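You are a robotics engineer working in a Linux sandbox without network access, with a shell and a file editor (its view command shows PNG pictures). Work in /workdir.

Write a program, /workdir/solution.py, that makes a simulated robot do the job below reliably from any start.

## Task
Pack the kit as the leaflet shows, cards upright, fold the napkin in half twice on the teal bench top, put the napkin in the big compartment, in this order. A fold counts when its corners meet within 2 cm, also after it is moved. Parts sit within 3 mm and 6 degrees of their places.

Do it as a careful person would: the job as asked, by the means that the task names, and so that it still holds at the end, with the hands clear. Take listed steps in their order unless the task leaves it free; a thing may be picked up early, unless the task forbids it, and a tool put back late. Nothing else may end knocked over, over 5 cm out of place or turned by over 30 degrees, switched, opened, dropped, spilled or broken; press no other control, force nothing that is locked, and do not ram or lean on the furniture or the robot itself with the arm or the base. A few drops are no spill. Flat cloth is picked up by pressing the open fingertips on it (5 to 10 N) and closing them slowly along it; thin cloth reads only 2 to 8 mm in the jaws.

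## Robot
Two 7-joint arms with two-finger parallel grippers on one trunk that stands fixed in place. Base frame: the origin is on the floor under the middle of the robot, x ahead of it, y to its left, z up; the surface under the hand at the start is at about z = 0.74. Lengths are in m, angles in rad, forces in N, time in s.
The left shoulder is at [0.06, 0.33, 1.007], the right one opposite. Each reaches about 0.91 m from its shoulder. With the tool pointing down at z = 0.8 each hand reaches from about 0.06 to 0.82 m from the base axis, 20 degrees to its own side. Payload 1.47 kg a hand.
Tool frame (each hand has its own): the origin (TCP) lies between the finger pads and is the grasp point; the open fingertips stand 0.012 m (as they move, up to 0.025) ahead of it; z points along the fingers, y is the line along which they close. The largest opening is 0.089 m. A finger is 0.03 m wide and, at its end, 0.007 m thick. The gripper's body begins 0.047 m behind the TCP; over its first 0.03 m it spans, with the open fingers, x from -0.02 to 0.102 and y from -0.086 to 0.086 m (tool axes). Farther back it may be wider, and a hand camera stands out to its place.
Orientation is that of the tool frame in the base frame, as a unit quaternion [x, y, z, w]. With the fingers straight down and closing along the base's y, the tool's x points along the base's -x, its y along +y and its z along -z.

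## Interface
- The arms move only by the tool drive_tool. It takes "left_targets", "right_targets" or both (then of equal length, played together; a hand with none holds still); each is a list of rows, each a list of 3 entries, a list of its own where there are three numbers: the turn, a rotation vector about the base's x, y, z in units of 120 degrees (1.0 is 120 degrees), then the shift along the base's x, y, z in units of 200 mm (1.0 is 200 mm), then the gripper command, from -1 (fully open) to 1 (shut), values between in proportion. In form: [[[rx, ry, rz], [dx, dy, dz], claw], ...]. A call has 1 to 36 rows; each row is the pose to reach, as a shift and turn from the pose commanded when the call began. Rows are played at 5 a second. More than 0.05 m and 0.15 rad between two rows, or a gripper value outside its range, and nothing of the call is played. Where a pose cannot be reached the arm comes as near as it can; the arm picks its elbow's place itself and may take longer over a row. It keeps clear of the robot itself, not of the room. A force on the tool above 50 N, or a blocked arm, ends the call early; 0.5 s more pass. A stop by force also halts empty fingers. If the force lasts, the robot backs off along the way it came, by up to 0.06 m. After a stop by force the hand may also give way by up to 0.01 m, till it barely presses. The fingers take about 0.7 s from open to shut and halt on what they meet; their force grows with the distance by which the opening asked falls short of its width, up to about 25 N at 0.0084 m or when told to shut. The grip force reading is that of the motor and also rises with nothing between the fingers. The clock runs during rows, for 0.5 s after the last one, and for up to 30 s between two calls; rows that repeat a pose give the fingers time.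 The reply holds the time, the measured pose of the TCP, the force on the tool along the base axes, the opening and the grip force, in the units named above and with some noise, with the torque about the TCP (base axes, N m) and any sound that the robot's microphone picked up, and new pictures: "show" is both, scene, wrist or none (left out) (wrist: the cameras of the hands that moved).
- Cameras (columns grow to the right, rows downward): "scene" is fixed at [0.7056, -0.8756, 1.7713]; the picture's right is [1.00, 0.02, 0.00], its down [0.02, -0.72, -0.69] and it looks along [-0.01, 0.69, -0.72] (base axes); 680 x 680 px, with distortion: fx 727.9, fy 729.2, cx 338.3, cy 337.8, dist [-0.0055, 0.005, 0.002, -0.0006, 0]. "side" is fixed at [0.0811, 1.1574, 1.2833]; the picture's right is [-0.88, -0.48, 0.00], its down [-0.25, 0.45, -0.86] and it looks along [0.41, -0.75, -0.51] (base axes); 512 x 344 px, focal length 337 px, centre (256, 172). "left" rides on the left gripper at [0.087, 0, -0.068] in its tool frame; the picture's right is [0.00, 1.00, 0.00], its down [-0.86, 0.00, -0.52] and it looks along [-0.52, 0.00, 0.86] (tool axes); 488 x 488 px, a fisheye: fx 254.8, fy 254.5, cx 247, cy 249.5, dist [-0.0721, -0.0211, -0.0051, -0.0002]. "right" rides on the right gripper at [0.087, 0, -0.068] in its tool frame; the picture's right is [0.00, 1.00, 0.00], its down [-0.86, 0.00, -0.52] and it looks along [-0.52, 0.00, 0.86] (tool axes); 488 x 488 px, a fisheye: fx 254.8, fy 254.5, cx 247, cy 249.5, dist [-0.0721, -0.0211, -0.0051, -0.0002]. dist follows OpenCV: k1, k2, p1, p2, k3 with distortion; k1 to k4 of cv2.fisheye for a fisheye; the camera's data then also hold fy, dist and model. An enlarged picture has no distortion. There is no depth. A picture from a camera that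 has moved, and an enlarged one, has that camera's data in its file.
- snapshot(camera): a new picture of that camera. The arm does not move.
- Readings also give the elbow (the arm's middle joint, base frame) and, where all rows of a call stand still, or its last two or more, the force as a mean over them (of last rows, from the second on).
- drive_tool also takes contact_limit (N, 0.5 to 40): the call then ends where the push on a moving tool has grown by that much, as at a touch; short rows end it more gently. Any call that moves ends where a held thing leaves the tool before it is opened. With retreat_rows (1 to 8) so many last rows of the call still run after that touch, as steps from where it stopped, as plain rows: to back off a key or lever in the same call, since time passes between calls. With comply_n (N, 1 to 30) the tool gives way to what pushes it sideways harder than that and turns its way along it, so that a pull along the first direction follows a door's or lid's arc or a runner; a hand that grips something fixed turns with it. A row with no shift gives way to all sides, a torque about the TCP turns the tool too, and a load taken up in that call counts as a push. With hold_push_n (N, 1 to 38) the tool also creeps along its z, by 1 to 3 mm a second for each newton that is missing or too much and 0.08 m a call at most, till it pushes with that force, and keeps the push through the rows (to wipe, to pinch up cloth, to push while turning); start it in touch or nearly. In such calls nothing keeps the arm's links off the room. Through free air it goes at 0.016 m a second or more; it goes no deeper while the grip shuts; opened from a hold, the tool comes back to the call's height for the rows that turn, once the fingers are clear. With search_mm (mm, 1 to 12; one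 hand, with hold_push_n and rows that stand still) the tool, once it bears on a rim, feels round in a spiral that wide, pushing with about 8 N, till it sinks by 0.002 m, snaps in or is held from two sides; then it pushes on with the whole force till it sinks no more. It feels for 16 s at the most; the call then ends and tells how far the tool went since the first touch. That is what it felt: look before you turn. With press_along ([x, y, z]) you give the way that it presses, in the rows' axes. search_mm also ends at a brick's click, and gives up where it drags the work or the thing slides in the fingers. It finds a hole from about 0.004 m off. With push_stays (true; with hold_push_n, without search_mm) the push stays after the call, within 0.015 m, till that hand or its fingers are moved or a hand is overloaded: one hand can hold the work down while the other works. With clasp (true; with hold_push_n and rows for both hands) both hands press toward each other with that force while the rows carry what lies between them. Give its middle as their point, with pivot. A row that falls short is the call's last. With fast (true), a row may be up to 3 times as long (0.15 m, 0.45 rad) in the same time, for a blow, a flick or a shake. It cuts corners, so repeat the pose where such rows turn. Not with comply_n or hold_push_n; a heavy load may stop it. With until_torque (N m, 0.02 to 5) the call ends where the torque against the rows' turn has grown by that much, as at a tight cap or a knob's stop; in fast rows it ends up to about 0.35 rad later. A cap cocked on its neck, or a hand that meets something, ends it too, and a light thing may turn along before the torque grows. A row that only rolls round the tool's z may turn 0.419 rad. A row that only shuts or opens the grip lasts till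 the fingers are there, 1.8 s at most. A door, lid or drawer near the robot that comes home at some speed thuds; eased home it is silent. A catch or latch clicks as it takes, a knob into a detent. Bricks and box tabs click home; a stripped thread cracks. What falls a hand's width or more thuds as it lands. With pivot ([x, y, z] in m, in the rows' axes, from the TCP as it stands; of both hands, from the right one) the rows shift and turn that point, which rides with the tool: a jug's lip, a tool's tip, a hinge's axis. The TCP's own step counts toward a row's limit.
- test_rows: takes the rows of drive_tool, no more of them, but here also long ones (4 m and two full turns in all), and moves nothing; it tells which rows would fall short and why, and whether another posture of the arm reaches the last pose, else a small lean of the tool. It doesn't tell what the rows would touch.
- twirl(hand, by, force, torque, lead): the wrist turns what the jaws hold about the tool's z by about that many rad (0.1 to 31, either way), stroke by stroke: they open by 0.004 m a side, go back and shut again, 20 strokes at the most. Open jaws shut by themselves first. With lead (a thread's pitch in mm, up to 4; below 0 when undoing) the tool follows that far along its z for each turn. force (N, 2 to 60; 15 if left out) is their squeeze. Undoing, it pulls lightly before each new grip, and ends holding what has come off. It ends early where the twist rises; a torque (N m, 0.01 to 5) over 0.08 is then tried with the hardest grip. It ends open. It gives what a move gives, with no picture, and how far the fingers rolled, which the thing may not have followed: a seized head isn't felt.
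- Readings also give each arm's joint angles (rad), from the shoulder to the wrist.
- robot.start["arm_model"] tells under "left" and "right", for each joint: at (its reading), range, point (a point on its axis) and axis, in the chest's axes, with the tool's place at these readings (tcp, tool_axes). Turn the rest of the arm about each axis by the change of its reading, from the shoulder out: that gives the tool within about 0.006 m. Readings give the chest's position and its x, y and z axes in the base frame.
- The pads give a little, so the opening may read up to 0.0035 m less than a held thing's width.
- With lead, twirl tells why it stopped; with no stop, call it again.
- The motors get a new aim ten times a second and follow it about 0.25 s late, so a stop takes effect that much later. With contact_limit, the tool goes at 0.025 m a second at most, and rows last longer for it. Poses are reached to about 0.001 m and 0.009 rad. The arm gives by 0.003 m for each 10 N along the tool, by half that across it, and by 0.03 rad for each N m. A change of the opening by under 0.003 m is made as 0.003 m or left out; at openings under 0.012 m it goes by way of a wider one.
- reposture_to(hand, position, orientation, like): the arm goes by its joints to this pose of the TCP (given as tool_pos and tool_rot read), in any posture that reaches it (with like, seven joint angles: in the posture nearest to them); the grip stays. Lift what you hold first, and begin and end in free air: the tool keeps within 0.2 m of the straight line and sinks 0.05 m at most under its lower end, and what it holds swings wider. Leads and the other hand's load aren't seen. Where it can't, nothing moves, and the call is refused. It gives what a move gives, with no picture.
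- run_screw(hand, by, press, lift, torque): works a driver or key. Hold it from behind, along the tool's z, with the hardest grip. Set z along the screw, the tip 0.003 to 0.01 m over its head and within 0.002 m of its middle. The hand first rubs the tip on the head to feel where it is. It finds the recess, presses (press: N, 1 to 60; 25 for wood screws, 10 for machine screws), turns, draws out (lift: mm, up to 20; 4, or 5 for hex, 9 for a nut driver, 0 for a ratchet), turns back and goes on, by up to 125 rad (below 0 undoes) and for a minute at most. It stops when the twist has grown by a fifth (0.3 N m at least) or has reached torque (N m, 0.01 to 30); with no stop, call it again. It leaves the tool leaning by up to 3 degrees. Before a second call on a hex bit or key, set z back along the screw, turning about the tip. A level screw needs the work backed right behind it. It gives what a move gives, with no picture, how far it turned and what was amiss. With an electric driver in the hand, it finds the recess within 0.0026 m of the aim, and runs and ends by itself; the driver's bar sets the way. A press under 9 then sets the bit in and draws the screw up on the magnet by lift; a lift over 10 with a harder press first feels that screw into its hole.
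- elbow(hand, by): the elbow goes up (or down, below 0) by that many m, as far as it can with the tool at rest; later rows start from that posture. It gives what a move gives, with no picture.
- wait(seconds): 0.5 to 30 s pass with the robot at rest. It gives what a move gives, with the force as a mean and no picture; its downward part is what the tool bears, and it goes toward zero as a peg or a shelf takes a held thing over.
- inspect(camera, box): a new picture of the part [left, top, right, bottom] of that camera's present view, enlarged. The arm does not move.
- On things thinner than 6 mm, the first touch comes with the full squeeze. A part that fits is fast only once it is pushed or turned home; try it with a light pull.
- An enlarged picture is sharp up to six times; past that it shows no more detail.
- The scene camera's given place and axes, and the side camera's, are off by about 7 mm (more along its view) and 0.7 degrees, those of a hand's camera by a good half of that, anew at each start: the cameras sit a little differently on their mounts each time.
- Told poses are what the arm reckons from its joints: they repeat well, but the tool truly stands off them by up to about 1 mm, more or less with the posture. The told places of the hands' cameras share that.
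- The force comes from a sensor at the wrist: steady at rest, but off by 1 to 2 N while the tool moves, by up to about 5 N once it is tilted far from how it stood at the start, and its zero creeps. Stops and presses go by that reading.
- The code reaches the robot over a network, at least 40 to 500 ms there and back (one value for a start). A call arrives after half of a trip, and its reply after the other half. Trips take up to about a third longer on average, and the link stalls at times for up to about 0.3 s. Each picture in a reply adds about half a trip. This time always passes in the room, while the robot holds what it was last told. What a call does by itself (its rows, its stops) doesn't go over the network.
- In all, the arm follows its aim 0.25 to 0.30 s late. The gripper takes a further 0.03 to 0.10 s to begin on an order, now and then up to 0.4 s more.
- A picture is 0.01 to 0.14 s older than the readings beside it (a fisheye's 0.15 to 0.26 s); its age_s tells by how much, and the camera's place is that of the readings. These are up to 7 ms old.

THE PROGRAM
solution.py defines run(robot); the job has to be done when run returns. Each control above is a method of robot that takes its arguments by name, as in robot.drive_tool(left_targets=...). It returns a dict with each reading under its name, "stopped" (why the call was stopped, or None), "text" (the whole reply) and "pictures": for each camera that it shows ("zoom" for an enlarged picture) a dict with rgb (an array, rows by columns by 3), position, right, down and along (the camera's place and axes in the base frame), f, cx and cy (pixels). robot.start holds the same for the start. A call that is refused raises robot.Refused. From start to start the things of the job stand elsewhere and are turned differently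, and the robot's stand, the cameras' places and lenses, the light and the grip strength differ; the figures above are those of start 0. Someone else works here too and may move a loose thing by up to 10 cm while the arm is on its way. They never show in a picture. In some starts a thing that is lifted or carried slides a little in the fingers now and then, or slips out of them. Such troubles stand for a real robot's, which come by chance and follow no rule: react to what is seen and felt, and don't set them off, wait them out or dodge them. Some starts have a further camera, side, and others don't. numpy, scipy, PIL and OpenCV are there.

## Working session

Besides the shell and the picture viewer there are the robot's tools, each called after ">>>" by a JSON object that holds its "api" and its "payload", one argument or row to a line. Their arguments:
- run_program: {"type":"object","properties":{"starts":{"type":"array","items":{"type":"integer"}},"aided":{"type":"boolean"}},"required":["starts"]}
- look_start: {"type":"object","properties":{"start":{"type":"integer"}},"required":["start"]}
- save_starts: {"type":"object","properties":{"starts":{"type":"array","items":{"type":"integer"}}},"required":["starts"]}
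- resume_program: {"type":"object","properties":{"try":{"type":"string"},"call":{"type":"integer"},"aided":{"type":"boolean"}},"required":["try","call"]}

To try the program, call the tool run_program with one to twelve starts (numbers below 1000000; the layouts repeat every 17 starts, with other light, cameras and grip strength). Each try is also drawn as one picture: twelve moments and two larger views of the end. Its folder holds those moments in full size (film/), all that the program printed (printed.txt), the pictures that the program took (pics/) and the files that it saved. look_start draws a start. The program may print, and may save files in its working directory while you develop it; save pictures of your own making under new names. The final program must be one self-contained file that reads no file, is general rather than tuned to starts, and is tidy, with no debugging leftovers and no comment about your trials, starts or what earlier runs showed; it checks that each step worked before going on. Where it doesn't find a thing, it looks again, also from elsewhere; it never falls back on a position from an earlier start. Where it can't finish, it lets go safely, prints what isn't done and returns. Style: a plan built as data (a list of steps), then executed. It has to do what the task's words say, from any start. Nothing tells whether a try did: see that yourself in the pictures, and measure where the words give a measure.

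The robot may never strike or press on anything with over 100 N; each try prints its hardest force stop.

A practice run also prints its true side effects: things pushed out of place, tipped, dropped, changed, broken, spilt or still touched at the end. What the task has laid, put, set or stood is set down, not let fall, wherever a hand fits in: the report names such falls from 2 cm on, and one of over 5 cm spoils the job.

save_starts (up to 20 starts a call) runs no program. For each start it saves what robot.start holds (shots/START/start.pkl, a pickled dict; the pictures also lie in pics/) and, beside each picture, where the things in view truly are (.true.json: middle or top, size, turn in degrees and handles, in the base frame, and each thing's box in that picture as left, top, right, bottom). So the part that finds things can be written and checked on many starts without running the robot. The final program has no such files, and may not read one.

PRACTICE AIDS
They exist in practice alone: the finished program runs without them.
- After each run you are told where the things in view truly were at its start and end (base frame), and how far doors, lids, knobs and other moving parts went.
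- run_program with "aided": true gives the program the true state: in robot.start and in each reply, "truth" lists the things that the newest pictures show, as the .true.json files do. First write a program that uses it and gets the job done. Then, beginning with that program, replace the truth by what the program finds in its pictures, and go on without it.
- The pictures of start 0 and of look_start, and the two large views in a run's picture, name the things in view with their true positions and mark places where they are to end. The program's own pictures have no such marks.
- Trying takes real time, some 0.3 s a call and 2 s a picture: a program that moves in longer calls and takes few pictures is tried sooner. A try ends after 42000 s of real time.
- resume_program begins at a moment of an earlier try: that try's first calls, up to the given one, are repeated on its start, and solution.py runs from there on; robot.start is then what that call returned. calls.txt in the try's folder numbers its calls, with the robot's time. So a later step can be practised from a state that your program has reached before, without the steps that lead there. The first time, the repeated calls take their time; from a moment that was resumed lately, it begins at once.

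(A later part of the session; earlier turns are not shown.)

```bash
cd /workdir && cat dev/p0_base.py dev/p1_hand.py
```

```text
from functools import cached_property

import cv2
import numpy as np
from scipy.spatial.transform import Rotation

HANDS = ('left', 'right')
BENCH = 0.74
MM = 0.001
UP = np.array([0.0, 0.0, 1.0])
EYE = np.array([0.087, 0.0, -0.068])      # the hand camera in the tool frame
GAZE = np.array([-0.516, 0.0, 0.857])     # its line of sight
OPEN = 0.0887
CRUISE = BENCH + 0.2                      # the TCP's least height on its way
rad = np.radians
norm = np.linalg.norm


class Trouble(Exception):
    """A step that cannot be finished."""


class Slipped(Trouble):
    """What was held has left the fingers."""


class Moved(Trouble):
    """A thing is no longer where it was seen."""


# ---------------------------------------------------------------- geometry

def turn(vector):
    return cv2.Rodrigues(np.array(vector, float))[0]


def turn_of(matrix):
    return Rotation.from_matrix(matrix).as_rotvec()


def wrap(angle, period=2 * np.pi):
    return (angle + period / 2) % period - period / 2


def heading(angle):
    return np.array([np.cos(angle), np.sin(angle), 0.0])


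def bearing(vector):
    return np.arctan2(vector[1], vector[0])


def unit(vectors):
    return vectors / (norm(vectors, axis=-1, keepdims=True) + 1e-12)


class Pose:
    """A place and an attitude; pose @ other chains two, pose(points) maps points."""

    def __init__(self, p=(0, 0, 0), R=np.eye(3)):
        self.p, self.R = np.array(p, float), np.array(R, float)

    def __matmul__(self, other):
        return Pose(self(other.p), self.R @ other.R)

    def __call__(self, points):
        return np.asarray(points, float) @ self.R.T + self.p

    def __add__(self, shift):
        return Pose(self.p + shift, self.R)

    def inv(self):
        return Pose(-self.p @ self.R, self.R.T)

    def nudged(self, x):
        """Shifted by x[:3] and turned by x[3:], both in its own axes."""
        return self @ Pose(x[:3], turn(x[3:6]))

    def at_height(self, z):
        return Pose([self.p[0], self.p[1], z], self.R)

    def toward(self, other, share):
        return Pose(self.p + share * (other.p - self.p), turn(share * turn_of(other.R @ self.R.T)) @ self.R)

    def gap(self, other):
        return norm(other.p - self.p), norm(turn_of(other.R @ self.R.T))

    @property
    def yaw(self):
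        return bearing(self.R[:, 0])


def upright(p, yaw=0.0):
    return Pose(p, turn([0, 0, yaw]))


def tool(p, yaw, tilt=0.0):
    """A tool pose: the camera stands out toward yaw, and the fingers lean that way by tilt."""
    return Pose(p, turn([0, 0, yaw]) @ turn([0, -tilt, 0]) @ np.diag([1.0, -1.0, -1.0]))


def viewpoint(target, yaw, tilt, distance):
    """The tool pose whose camera looks straight at the target."""
    R = tool(target, yaw, tilt).R
    return Pose(np.asarray(target) - R @ (GAZE * distance + EYE), R)


def overhead(target, yaw, height, tilt=0.17):
    """The tool pose whose camera stands straight over the target."""
    R = tool(target, yaw, tilt).R
    return Pose(np.asarray(target) + height * UP - R @ EYE, R)


def corners(low, high):
    return np.array([[x, y, z] for x in (low[0], high[0]) for y in (low[1], high[1]) for z in (low[2], high[2])])


# ---------------------------------------------------------------- cameras

class View:
    """A picture, its lens, and the poses of the camera and of the hand that took it."""

    def __init__(self, data, hand=None, tcp=None, width=OPEN):
        self.rgb = data['rgb']
        u, _, vt = np.linalg.svd(np.array([data['right'], data['down'], data['along']], float).T)
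        self.told = self.eye = Pose(data['position'], u @ vt)
        self.f = np.array([data['f'], data.get('fy', data['f'])])
        self.c = np.array([data['cx'], data['cy']]) - 0.5
        self.model, self.k = data.get('model'), data.get('dist')
        self.hand, self.tcp, self.width = hand, tcp, width

    def bend(self, angle):
        a2 = angle * angle
        return angle * (1 + a2 * (self.k[0] + a2 * (self.k[1] + a2 * (self.k[2] + a2 * self.k[3]))))

    def project(self, points, eye=None):
        eye = eye or self.eye
        local = (np.asarray(points, float) - eye.p) @ eye.R
        xy, z = local[..., :2], local[..., 2:]
        if self.model == 'fisheye':
            r = norm(xy, axis=-1, keepdims=True) + 1e-12
            return xy / r * self.bend(np.minimum(np.arctan2(r, z), 1.35)) * self.f + self.c
        return xy / np.maximum(z, 1e-4) * self.f + self.c

    def inside(self, pixels, margin=3):
        ok = (pixels.min(-1) > margin) & (pixels[..., 0] < self.rgb.shape[1] - 1 - margin)
        ok &= pixels[..., 1] < self.rgb.shape[0] - 1 - margin
        return ok & (norm(pixels - self.c, axis=-1) < 236 - margin) if self.model == 'fisheye' else ok


def sample(image, pixels):
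    """The image's values at an array of pixel positions."""
    flat = np.clip(pixels, -9, 9000).reshape(-1, 2).astype(np.float32)
    count = len(flat)
    flat = np.concatenate([flat, np.zeros((-count % 1024 or 1024, 2), np.float32)]).reshape(-1, 1024, 2)
    values = cv2.remap(image, flat, None, cv2.INTER_LINEAR)
    return values.reshape(-1, *image.shape[2:])[:count].reshape(*pixels.shape[:-1], *image.shape[2:])


# ---------------------------------------------------------------- arms

class Linkage:
    """The joints of one arm, to tell which poses it reaches and in which posture."""

    def __init__(self, model, chest):
        self.zero = np.array(model['at'])
        self.limits = np.array(model['range'])
        self.points = chest(model['point'])
        self.axes = unit(np.array(model['axis'])) @ chest.R.T
        self.tcp = chest @ Pose(model['tcp'], np.array(model['tool_axes']).T)
        self.shoulder = self.points[0]

    def forward(self, joints):
        """The tool's pose, and the points and axes of the joints."""
        R, p, points, axes = np.eye(3), np.zeros(3), [], []
        for point, axis, angle in zip(self.points, self.axes, joints - self.zero):
            points.append(R @ point + p)
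            axes.append(R @ axis)
            R = R @ turn(axis * angle)
            p = points[-1] - R @ point
        return Pose(p, R) @ self.tcp, np.array(points), np.array(axes)

    def spare(self, pose):
        """How much reach is left at this pose, with the wrist on the shoulder's side."""
        way = self.shoulder - pose([0, 0, -0.247])
        along = way @ pose.R[:, 2]
        return 0.649 - np.hypot(along, norm(way - along * pose.R[:, 2]) - 0.076)

    def azimuth(self, point):
        return bearing(np.asarray(point) - self.shoulder)

    def eased(self, pose, spare=0.015):
        """The pose, leaning about the fingertips away from the shoulder as far as the reach needs."""
        tips, leaning = pose([0, 0, 0.023]), pose
        axis = heading(self.azimuth(pose.p) - np.pi / 2)
        for angle in np.arange(0.01, 0.9, 0.01):
            if self.spare(leaning) >= spare:
                break
            leaning = Pose(tips, turn(angle * axis)) @ (pose + -tips)
        return leaning

    def swing(self, pose):
        """How far the hand is turned from pointing its camera away from the shoulder."""
        return wrap(pose.yaw - self.azimuth(pose.p))

    def posture(self, pose):
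        """Joint angles for the pose with the elbow up and the wrist unflipped, or None."""
        start = self.azimuth(pose.p)
        joints = np.array([start * self.axes[0, 2], 0.2, 0, 1.6, 0, 1.2, -self.swing(pose)])
        weights = np.array([1, 1, 0.6, 1, 0.6, 1, 1.5])
        for step in range(70):
            now, points, axes = self.forward(joints)
            error = np.concatenate([pose.p - now.p, 0.3 * turn_of(pose.R @ now.R.T)])
            if step > 35 and norm(error) < 1e-4:
                inside = (joints > self.limits[:, 0] + 0.12) & (joints < self.limits[:, 1] - 0.12)
                return joints if inside.all() else None
            J = np.vstack([np.cross(axes, now.p - points).T, 0.3 * axes.T]) * weights
            inverse = J.T @ np.linalg.inv(J @ J.T + 2e-4 * np.eye(6))
            wish = -0.3 * joints * [0, 0, 1, 0, 1, 0, 0] * (step < 35)
            change = weights * (inverse @ (error - J @ wish) + wish)
            joints = joints + change * min(1, 0.3 / (abs(change).max() + 1e-9))
        return None


def claw_for(width):
    return float(np.clip(1 - 2 * width / 0.0893, -1, 1))


def easing(count):
    shares = np.arange(1, count + 1) / count
    return shares - 0.2 * np.sin(2 * np.pi * shares) / (2 * np.pi)


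def between(start, goals, pace, arm=0.2):
    """Poses from start through the goals, at most pace apart, easing in and out of each leg."""
    poses = []
    for goal in goals:
        length, angle = start.gap(goal)
        count = int(np.ceil(1.2 * max(length / pace, angle / min(0.14, pace / arm), 1e-6)))
        poses += [start.toward(goal, share) for share in easing(count)]
        start = goal
    return poses


def row(start, pose, claw):
    return [(turn_of(pose.R @ start.R.T) / rad(120)).tolist(), ((pose.p - start.p) / 0.2).tolist(), float(claw)]


class Hand:
    """One arm with its gripper and camera."""

    def __init__(self, rig, name):
        start = rig.robot.start
        self.rig, self.robot, self.name = rig, rig.robot, name
        chest = Pose(start['chest position'], np.array(start['chest axes']).T)
        self.arm = Linkage(start['arm_model'][name], chest)
        self.side = 1 if name == 'left' else -1
        self.rest = tool([0.4, 0.6 * self.side, 1.05], 0.6 * self.side, 0.1)
        self.claw = -1.0
        self.lens = View(start['pictures'][name])
        self.mount = self.pose.inv() @ self.lens.told
        self.fix = np.zeros(6)

    def read(self, what):
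        return np.array(self.rig.reading[f'{self.name}_{what}'])

    @property
    def pose(self):
        return Pose(self.read('tool_pos'), Rotation.from_quat(self.read('tool_rot')).as_matrix())

    @property
    def width(self):
        return float(self.read('gripper_width'))

    def play(self, poses, claws=None, **options):
        return self.rig.play({self: poses}, {self: claws} if claws is not None else {}, **options)

    def move(self, *goals, pace=0.045, hold=0, **options):
        return self.play(between(self.pose, goals, pace) + [goals[-1]] * hold, **options)

    def route(self, goal, height=CRUISE):
        """Three stations to the goal: up clear of the bench, half way round, and over the goal."""
        first, last = (pose.at_height(max(pose.p[2], height)) for pose in (self.pose, goal))
        half = first.toward(last, 0.5)
        swings = self.arm.swing(first), self.arm.swing(last)
        if abs(swings[0] - swings[1]) > 2:
            half = tool(half.p, self.arm.azimuth(half.p) + np.mean(swings))
        return [self.arm.eased(pose) for pose in (first, half, last)]

    def travel(self, stations, pace=0.045):
        """Goes through the stations in short legs, and undoes any twist that the upper arm gathers on the way."""
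        for station in stations:
            start = self.pose
            count = int(start.gap(station)[0] / 0.22) + 1
            for k in range(count):
                pose = self.arm.eased(start.toward(station, (k + 1) / count))
                stopped = self.move(pose, pace=pace)
                if self.wound and 'left the tool' not in (stopped or ''):
                    stopped = self.unwind(pose)
                if stopped and 'out of reach' not in stopped:
                    return stopped
        return stopped

    def go(self, goal, hold=0):
        """Takes the empty hand to the goal over the tops of things."""
        self.travel(self.route(goal))
        return self.move(goal, hold=hold)

    @property
    def wound(self):
        joints = self.read('joint angles')
        return abs(joints[2]) > (1.0 if joints[1] < 0.3 else 1.6) or abs(joints[4]) > 2.1

    def unwind(self, goal):
        """Rises, takes a plain posture well over the goal, and comes down on it."""
        high = self.arm.eased(goal.at_height(max(goal.p[2], BENCH + 0.27)))
        self.move(self.arm.eased(self.pose.at_height(high.p[2])))
        before = self.read('joint angles')
        ok = self.reposture(high)
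        say(' UNWIND', self.name, ok, np.degrees(before).round(), np.degrees(self.read('joint angles')).round())
        return self.move(high, goal)

    def grip(self, width):
        """Sets the opening; a width of 0 squeezes with the full force."""
        return self.rig.grip([self], width)

    def reposture(self, pose):
        joints = self.arm.posture(pose)
        if joints is None:
            return False
        try:
            self.rig.note(self.robot.reposture_to(
                hand=self.name, position=pose.p.tolist(), like=joints.tolist(),
                orientation=Rotation.from_matrix(pose.R).as_quat().tolist()))
        except self.robot.Refused:
            return False
        return True

    def park(self):
        if self.pose.gap(self.rest)[0] > 0.02:
            self.go(self.rest)

    def look(self, points=None, pad=5):
        """A new picture from this hand: the whole fisheye, or enlarged round the points."""
        if points is None:
            data = self.rig.note(self.robot.snapshot(camera=self.name))['pictures'][self.name]
        else:
            pixels = self.lens.project(points, (self.pose @ self.mount).nudged(self.fix))
            middle = np.clip((pixels.min(0) + pixels.max(0)) / 2, 60, 428)
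            half = np.clip(np.ptp(pixels, axis=0).max() / 2 + pad, 30, 150)
            box = np.clip([middle - half, middle + half], 0, 488).ravel().astype(int).tolist()
            data = self.rig.note(self.robot.inspect(camera=self.name, box=box))['pictures']['zoom']
        view = View(data, self, None, self.width)
        view.tcp = view.told @ self.mount.inv()
        view.eye = view.told.nudged(self.fix)
        return view


class Rig:
    """The robot with its latest readings."""

    def __init__(self, robot):
        self.robot, self.reading = robot, dict(robot.start)
        self.left, self.right = self.hands = [Hand(self, name) for name in HANDS]

    def other(self, hand):
        return self.left if hand is self.right else self.right

    def note(self, reply):
        self.reading.update(reply)
        return reply

    def play(self, paths, claws, **options):
        """Drives each hand through its poses, one a row; tells why that ended early, if it did."""
        starts = {hand: hand.pose for hand in paths}
        steps = {hand: [(starts[hand], hand.claw)] for hand in paths}
        for k, poses in enumerate(zip(*paths.values())):
            gaps = np.array([steps[hand][-1][0].gap(pose) for hand, pose in zip(paths, poses)])
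            count = int((gaps / [0.049, 0.147]).max()) + 1
            for hand, pose in zip(paths, poses):
                last, claw = steps[hand][-1][0], claws[hand][k] if hand in claws else hand.claw
                steps[hand] += [(last.toward(pose, (j + 1) / count), claw) for j in range(count)]
        for first in range(1, max(map(len, steps.values())), 36):
            rows = {}
            for hand in paths:
                part = steps[hand][first:first + 36]
                rows[hand.name + '_targets'] = [row(starts[hand], pose, claw) for pose, claw in part]
                starts[hand], hand.claw = part[-1]
            reply = self.note(self.robot.drive_tool(**rows, **options))
            short = [str(value) for key, value in reply.items() if 'out of reach' in key]
            if reply['stopped'] or short:
                return reply['stopped'] or 'out of reach: ' + short[0]
        return None

    def move(self, goals, pace=0.045, hold=0, **options):
        """Moves the hands together, each through its own list of goals."""
        paths = {hand: [hand.pose] for hand in goals}
        for leg in zip(*goals.values()):
            count = max(len(between(paths[hand][-1], [goal], pace)) for hand, goal in zip(goals, leg))
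            for hand, goal in zip(goals, leg):
                paths[hand] += [paths[hand][-1].toward(goal, share) for share in easing(count)]
        return self.play({hand: path[1:] + path[-1:] * hold for hand, path in paths.items()}, {}, **options)

    def go(self, goals, hold=0):
        """Takes the hands to their goals over the tops of things."""
        return self.move({hand: hand.route(goal) + [goal] for hand, goal in goals.items()}, hold=hold)

    def grip(self, hands, width, rows=2):
        return self.play({hand: [hand.pose] * rows for hand in hands}, {hand: [claw_for(width)] * rows for hand in hands})

    def carry(self, grips, frames):
        """Takes the hands along with a moving frame, in which grips gives their poses."""
        return self.play({hand: [hand.arm.eased(frame @ grip) for frame in frames] for hand, grip in grips.items()}, {})

    def wake(self):
        for hand in self.hands:
            hand.reposture(hand.rest)

    def withdraw(self):
        """Sets down whatever the hands still hold, lets go of it, and parks them."""
        holding = [hand for hand in self.hands if hand.claw > 0.95 and hand.width > 0.001]
        if holding:
            drop = min(hand.pose.p[2] for hand in holding) - BENCH - 0.03
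            self.move({hand: [hand.pose + -max(drop, 0.001) * UP] for hand in holding}, pace=0.006, contact_limit=4)
        for hand in holding:
            hand.grip(min(hand.width + 0.012, OPEN))
        for hand in self.hands:
            hand.park()
```

```bash
cd /workdir && cat dev/p8_fold.py
```

```text
# ---------------------------------------------------------------- handling cloth

WIDE = 0.087     # the opening for gathering the most cloth


def stroke(rig, hands, start, end, force, way=0 * UP):
    """Presses the fingertips on the cloth and slowly shuts or opens them; given a way, only the finger on that side moves."""
    narrow, wide = sorted((start, end))
    ramp = [*np.linspace(wide, max(wide - 0.016, narrow, 0.0135), 5), *np.arange(wide - 0.022, max(narrow, 0.0135), -0.006), narrow]
    widths = [start] * 6 + (ramp if start > end else ramp[::-1]) + [end] * (1 if narrow else 3)
    shifts = [(width - start) / 2 * way + 0.6 * (fingertip(width) - fingertip(start)) * UP for width in widths]
    stopped = rig.play({hand: [hand.pose + shift for shift in shifts] for hand in hands},
                       {hand: [claw_for(width) for width in widths] for hand in hands}, hold_push_n=force, press_along=[0, 0, -1])
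    say(' stroke', stopped, [(h.width, float(h.read('finger_force')), float(h.read('contact_force')[2])) for h in hands], rig.reading['clock'])
    for hand in hands:
        if 0.014 < abs(hand.width - end) < abs(start - end) - 0.003:
            stroke(rig, [hand], hand.width, end, 0.9 * force, way)


def pinch(rig, opening, force, aside, way=0 * UP):
    """Gathers a pleat in each hand. If a loop of it props the jaws open, undoes it and tries a little aside."""
    poses = {hand: [hand.pose + share * aside for share in (0, 1, -1, 0.5, -0.5, 1.5, -1.5)] for hand in rig.hands}
    for tries_left in reversed(range(7)):
        stroke(rig, rig.hands, opening, 0, force, way)
        rig.move({hand: [hand.pose + 0.007 * UP] for hand in poses}, hold=2)
        say('pinch', [(h.name, h.width, float(h.read('finger_force'))) for h in poses])
        amiss = [hand for hand in poses if not 0.001 < hand.width < (JAM if tries_left else 0.013)]
        if not amiss:
            return
        rig.move({hand: [hand.pose + -0.003 * UP] for hand in poses})
        stroke(rig, rig.hands, 0, opening, 7, way)
        poses = {hand: left[hand in amiss:] or left for hand, left in poses.items()}
        rig.move({hand: [hand.pose + 0.012 * UP, left[0] + 0.008 * UP, left[0]] for hand, left in poses.items()})
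    raise Trouble('the napkin cannot be pinched')


def pinch_middle(rig, bias):
    """Gathers the strip's middle till its bend stands above the pads, which would else squeeze the inner layer out."""
    poses = {hand: hand.pose + -fingertip(WIDE) * UP for hand in rig.hands}
    stroke(rig, rig.hands, WIDE, 0.016, 11)
    for wide, narrow in ((0.05, 0.016), (LAST, 0)):
        rig.move({hand: [pose + 0.03 * UP] for hand, pose in poses.items()})
        rig.grip(rig.hands, wide)
        for tries_left in (2, 1, 0):
            rig.move({hand: [pose + 0.03 * UP, pose + fingertip(wide) * UP] for hand, pose in poses.items()}, hold=3)
            shifts = {hand: strip_middle(hand.look()) + bias for hand in poses}
            say(' centre', np.array([s @ unit(-bias) for s in shifts.values()]) * 1000)
            if not tries_left or max(map(norm, shifts.values())) < 0.0015:
                break
            rig.move({hand: [pose + 0.03 * UP] for hand, pose in poses.items()})
            poses = {hand: pose + shifts[hand] for hand, pose in poses.items()}
        peek(rig, 'centred', bias)
        stroke(rig, rig.hands, wide, narrow, 11)
    rig.move({hand: [hand.pose + 0.007 * UP] for hand in rig.hands}, hold=2)
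    say(' final', np.array([(strip_middle(hand.look()) + bias) @ unit(-bias) for hand in rig.hands]) * 1000)
    peek(rig, 'pinched', -np.cross(UP, pair_frame(rig).R[:, 0]))


def let_go(rig, way, opening, wipe):
    """Opens the fingers ahead, wipes the pleat over with the finger behind it, and lifts the hands."""
    steps = [(share * opening, 0.0) for share in (0.35, 0.7, 1, 1)] + [(opening, share) for share in (0.3, 0.6, 1)]
    paths = {hand: [hand.pose + (width / 2 * (way + abs(hand.pose.R[2, 1]) * UP) + share * (wipe * way + 0.008 * UP))
                    for width, share in steps] for hand in rig.hands}
    rig.play(paths, {hand: [claw_for(width) for width, _ in steps] for hand in rig.hands})
    rig.move({hand: [hand.arm.eased(hand.pose + 0.1 * UP)] for hand in rig.hands})


def tip_frame(hand):
    return upright(hand.pose([0, 0, fingertip(hand.width)]), hand.pose.yaw)


def pair_frame(rig):
    """A frame between the fingertips of both hands, with x from the right to the left one."""
    right, left = tip_frame(rig.right).p, tip_frame(rig.left).p
    return upright((right + left) / 2, bearing(left - right))


def pull_taut(rig):
    """Draws the hands apart till the cloth between them pulls."""
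    way = pair_frame(rig).R[:, 0]
    rig.move({hand: [hand.arm.eased(hand.pose + 0.023 * UP)] for hand in rig.hands}, pace=0.02, hold=1)
    for step in [0.012] + [0.002] * 9:
        rig.move({hand: [hand.arm.eased(hand.pose + step * hand.side * way)] for hand in rig.hands}, hold=2)
        pull = -(rig.left.read('contact_force') - rig.right.read('contact_force')) @ way / 2
        if pull > 1.5:
            break
    say('taut', round(norm(rig.left.pose.p - rig.right.pose.p), 4), round(pull, 2))


def carry_cloth(rig, grips, start, frames, pace):
    stopped = rig.carry(grips, between(start, frames, pace))
    if stopped or any(hand.width < 0.001 for hand in grips):
        raise Trouble(f'the napkin cannot be carried: {stopped or "it slipped"}')


def hang_and_lay(rig, drop, end, way, rolls, run_up):
    """Lifts the cloth till it hangs by so much from both hands, and draws it out flat along the way till they are at the end.

    Over the run-up they sink but slowly, so that the hems trail. They lean along the way by the rolls:
    by the first while the cloth hangs, by the second at the end.
    """
    def rolled(frame, angle):
        return Pose(frame.p, turn(angle * np.cross(UP, way)) @ frame.R)

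    frame = pair_frame(rig)
    grips = {hand: frame.inv() @ hand.pose for hand in rig.hands}
    low = rolled(end, rolls[0]) + ((drop - 0.01) * (UP - way) - 0.015 * way)
    top = low + (0.045 * UP - run_up * way)
    end = rolled(end, rolls[1]) + 0.007 * np.sin(rolls[1]) * UP
    carry_cloth(rig, grips, frame, [frame.at_height(top.p[2])] + [top] * 6, 0.03)
    peek(rig, 'hang', way)
    carry_cloth(rig, grips, top, [low, end + (0.016 * UP - 0.02 * way), end], 0.02)
    peek(rig, 'laid', way)


# ---------------------------------------------------------------- folding

class Folder:
    """Keeps track of the napkin, folds it beside the box and draws it into the big compartment."""

    def __init__(self, rig, packer):
        self.rig, self.packer = rig, packer
        self.cloth, self.size = None, None
        self.hand, self.level = rig.left, 0.0      # the hand that looks at it, and the height of what it lies on

    @property
    def wall(self):
        """The y of the box's left side at its widest."""
        return self.packer.box([[-0.18, 0.118, 0], [0.18, 0.118, 0]])[:, 1].max()

    def see(self, near, height):
        """Looks down on the napkin, first over the given point and then round it."""
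        hand = self.hand
        self.rig.other(hand).park()
        hand.grip(OPEN)
        spots = [near + np.array(shift) for shift in ([0, 0, 0], [0, 0.15, 0], [-0.15, -0.15, 0], [0.1, 0, 0])]
        for _ in range(7):
            spot = np.clip(spots.pop(0), [0.36, -0.3, BENCH], [0.7, 0.65, BENCH])
            hand.go(hand.arm.eased(overhead(spot, 0, height)), hold=3)
            view = hand.look()
            self.cloth = find_cloth(view, self.level + 0.002)
            if self.cloth:
                pixels = view.project(self.cloth.outline)
                if view.inside(pixels, 12).all() and not sample(cv2.dilate(gripper_mask(view), np.ones((9, 9))), pixels).any():
                    peek(self, 'seen', view)
                    return
                spots.insert(0, self.cloth.frame.p)
                height = min(0.48, height + 0.03)
            if not spots:
                break
        raise Trouble('the napkin is not to be seen whole')

    def touch_down(self, spots, opening, layers):
        """Brings each hand's open fingertips just over its spot (point, yaw, tilt), unless the napkin has been moved."""
        poses = {hand: tips_at(point + (self.level + 0.003 + 0.0015 * layers) * UP, yaw, tilt, opening) for hand, (point, yaw, tilt) in spots.items()}
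        middle = np.mean([pose.p for pose in poses.values()], 0)
        for hand, pose in poses.items():
            hand.grip(opening)
            apart = (pose.p - middle) * max(0, 0.14 / (norm(pose.p - middle) + 1e-9) - 1)
            hand.go(hand.arm.eased(pose + (0.07 * UP + apart)), hold=2)
        if not self.cloth.lies_in(self.hand.look()):
            self.see(self.cloth.frame.p, 0.4)
            raise Moved('the napkin does not stay where it is')
        self.rig.move({hand: [pose + 0.02 * UP, pose] for hand, pose in poses.items()}, pace=0.025)

    def slide(self, point, yaw, layers, start, goal):
        """Presses the left hand's open fingertips on a point of the cloth, and slides it along from one frame to another."""
        hand = self.rig.left
        self.touch_down({hand: (point, yaw, 0.0)}, 0.08, layers)
        path = between(hand.pose, [goal @ start.inv() @ hand.pose], 0.02, 0.25)
        hand.play([hand.pose] * 6 + path, hold_push_n=3, press_along=[0, 0, -1])
        hand.move(hand.pose + 0.04 * UP)

    def confirm(self, angle, shares):
        """Makes sure that the napkin's sides along and across the heading are these shares of its full size."""
        excess = self.cloth.sides(angle) - self.size * np.array(shares)[:, None]
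        say('excess', excess.ravel() * 1000)
        if abs(excess).max() > 0.025:
            raise Trouble('the napkin does not lie neatly folded')

    def find(self):
        self.see(self.packer.box([0, 0.36, 0]), 0.4)
        self.size = 1.03 * self.cloth.sides(0).mean()

    def side_spots(self):
        right, left = self.cloth.line(np.pi / 2, 0.5, 0.02)
        yaw = bearing(left - right)
        return {self.rig.right: (right, yaw, rad(4)), self.rig.left: (left, yaw, 0.0)}

    def spots_across(self, right, left):
        """Spots for two hands close together, which stand back to back."""
        yaw = bearing(left - right)
        return {self.rig.right: (right, yaw + np.pi, -rad(2)), self.rig.left: (left, yaw, 0.0)}

    def draw_near(self):
        """Slides the napkin toward the robot by its near edge, till the right hand reaches the middle of its side."""
        for _ in range(3):
            point, far = self.cloth.line(0, 0.5, 0.03)
            start, goal = upright(point, bearing(far - point)), upright([0.31, self.wall + 0.18, BENCH])
            if self.rig.right.arm.spare(tips_at(*self.side_spots()[self.rig.right], 0)) > 0.012:
                return
            self.slide(point, start.yaw, 1, start, goal)
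            self.see(goal([0.13, 0, 0]), 0.4)
        raise Trouble('the napkin cannot be drawn within reach')

    def fold_first(self):
        """Lifts the napkin by the middles of two sides, and lays it down as a strip."""
        self.draw_near()
        rig, half = self.rig, self.cloth.sides(np.pi / 2)[1].mean() / 2
        self.touch_down(self.side_spots(), 0.036, 1)
        pinch(rig, 0.036, 7.5, 0.003 * self.cloth.facing(0).R[:, 0])
        pull_taut(rig)
        strip = upright([0.43, min(self.wall + 0.25, 0.335), BENCH + 0.005], rad(30))
        way = -strip.R[:, 1]
        hang_and_lay(rig, half - 0.014, strip + half / 2 * way, way, (rad(22), rad(10)), 0.05)
        let_go(rig, way, 0.04, 0.025)
        self.see(strip.p, 0.34)
        self.confirm(rad(30), (1, 0.5))

    def fold_second(self):
        """Lifts the strip by its middle, and lays it down as a square."""
        rig, half, along = self.rig, self.cloth.sides(rad(120))[1].mean() / 2, self.cloth.facing(rad(30)).R[:, 0]
        self.touch_down(self.spots_across(*self.cloth.line(rad(120), 0.5, 0.018) + OFF2 * along), WIDE, 2)
        pinch_middle(rig, OFF2 * along)
        crease = upright([0.475, self.wall + 0.115, BENCH + 0.006], np.pi / 2)
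        way = -crease.R[:, 1]
        hang_and_lay(rig, half - 0.0445 - LAST / 2, crease, way, (rad(35), rad(30)), 0.085)
        let_go(rig, way, 0.085, 0.04)
        self.see(crease.p, 0.28)
        self.confirm(0, (0.5, 0.5))

    def stow(self):
        """Lifts the napkin by a pleat and lays it in the box, where the rear fingers pin its hems while the front ones spread it out."""
        rig, box, way = self.rig, self.packer.box, self.cloth.facing(0).R[:, 0]
        self.touch_down(self.spots_across(*self.cloth.line(np.pi / 2, MID3, 0.02)), WIDE, 4)
        pinch(rig, WIDE, 12, 0.004 * way, way)
        peek(rig, 'pinched', way)
        last = pair_frame(rig)
        grips = {hand: last.inv() @ hand.pose for hand in rig.hands}
        for leg in PATH:
            frames = [last.at_height(BENCH + 0.1)] * (leg is PATH[0])
            frames += [box @ Pose([x, 0, FLOOR + z], turn([0, -rad(roll), 0]) @ turn([0, 0, np.pi / 2])) for x, z, roll in leg]
            carry_cloth(rig, grips, last, frames, 0.018)
            last = frames[-1]
            peek(rig, 'leg', box.R[:, 0])
        stroke(rig, rig.hands, 0, SPREAD, 7, box.R[:, 0])
        peek(rig, 'spread', box.R[:, 0])
        rig.move({hand: [hand.arm.eased(hand.pose + 0.1 * UP)] for hand in rig.hands})
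        self.level = FLOOR
        self.see(box(BAY), 0.26)
        peek(self, 'stowed', self.hand.look())
        say('sides', self.cloth.sides(box.yaw).ravel() * 1000)
        if abs(box.inv()(self.cloth.outline) - BAY)[:, :2].max() > 0.11:
            raise Trouble('the napkin does not lie in the big compartment')
MID3, JAM, OFF2, SPREAD = 0.42, 0.0085, -0.004, 0.082
PATH = [[(-0.125, 0.094, 0), (-0.125, 0.06, 10), (-0.1, 0.034, 28)], [(-0.088, 0.018, 24)], [(-0.076, 0.006, 0)]]
LAST = 0.044
```

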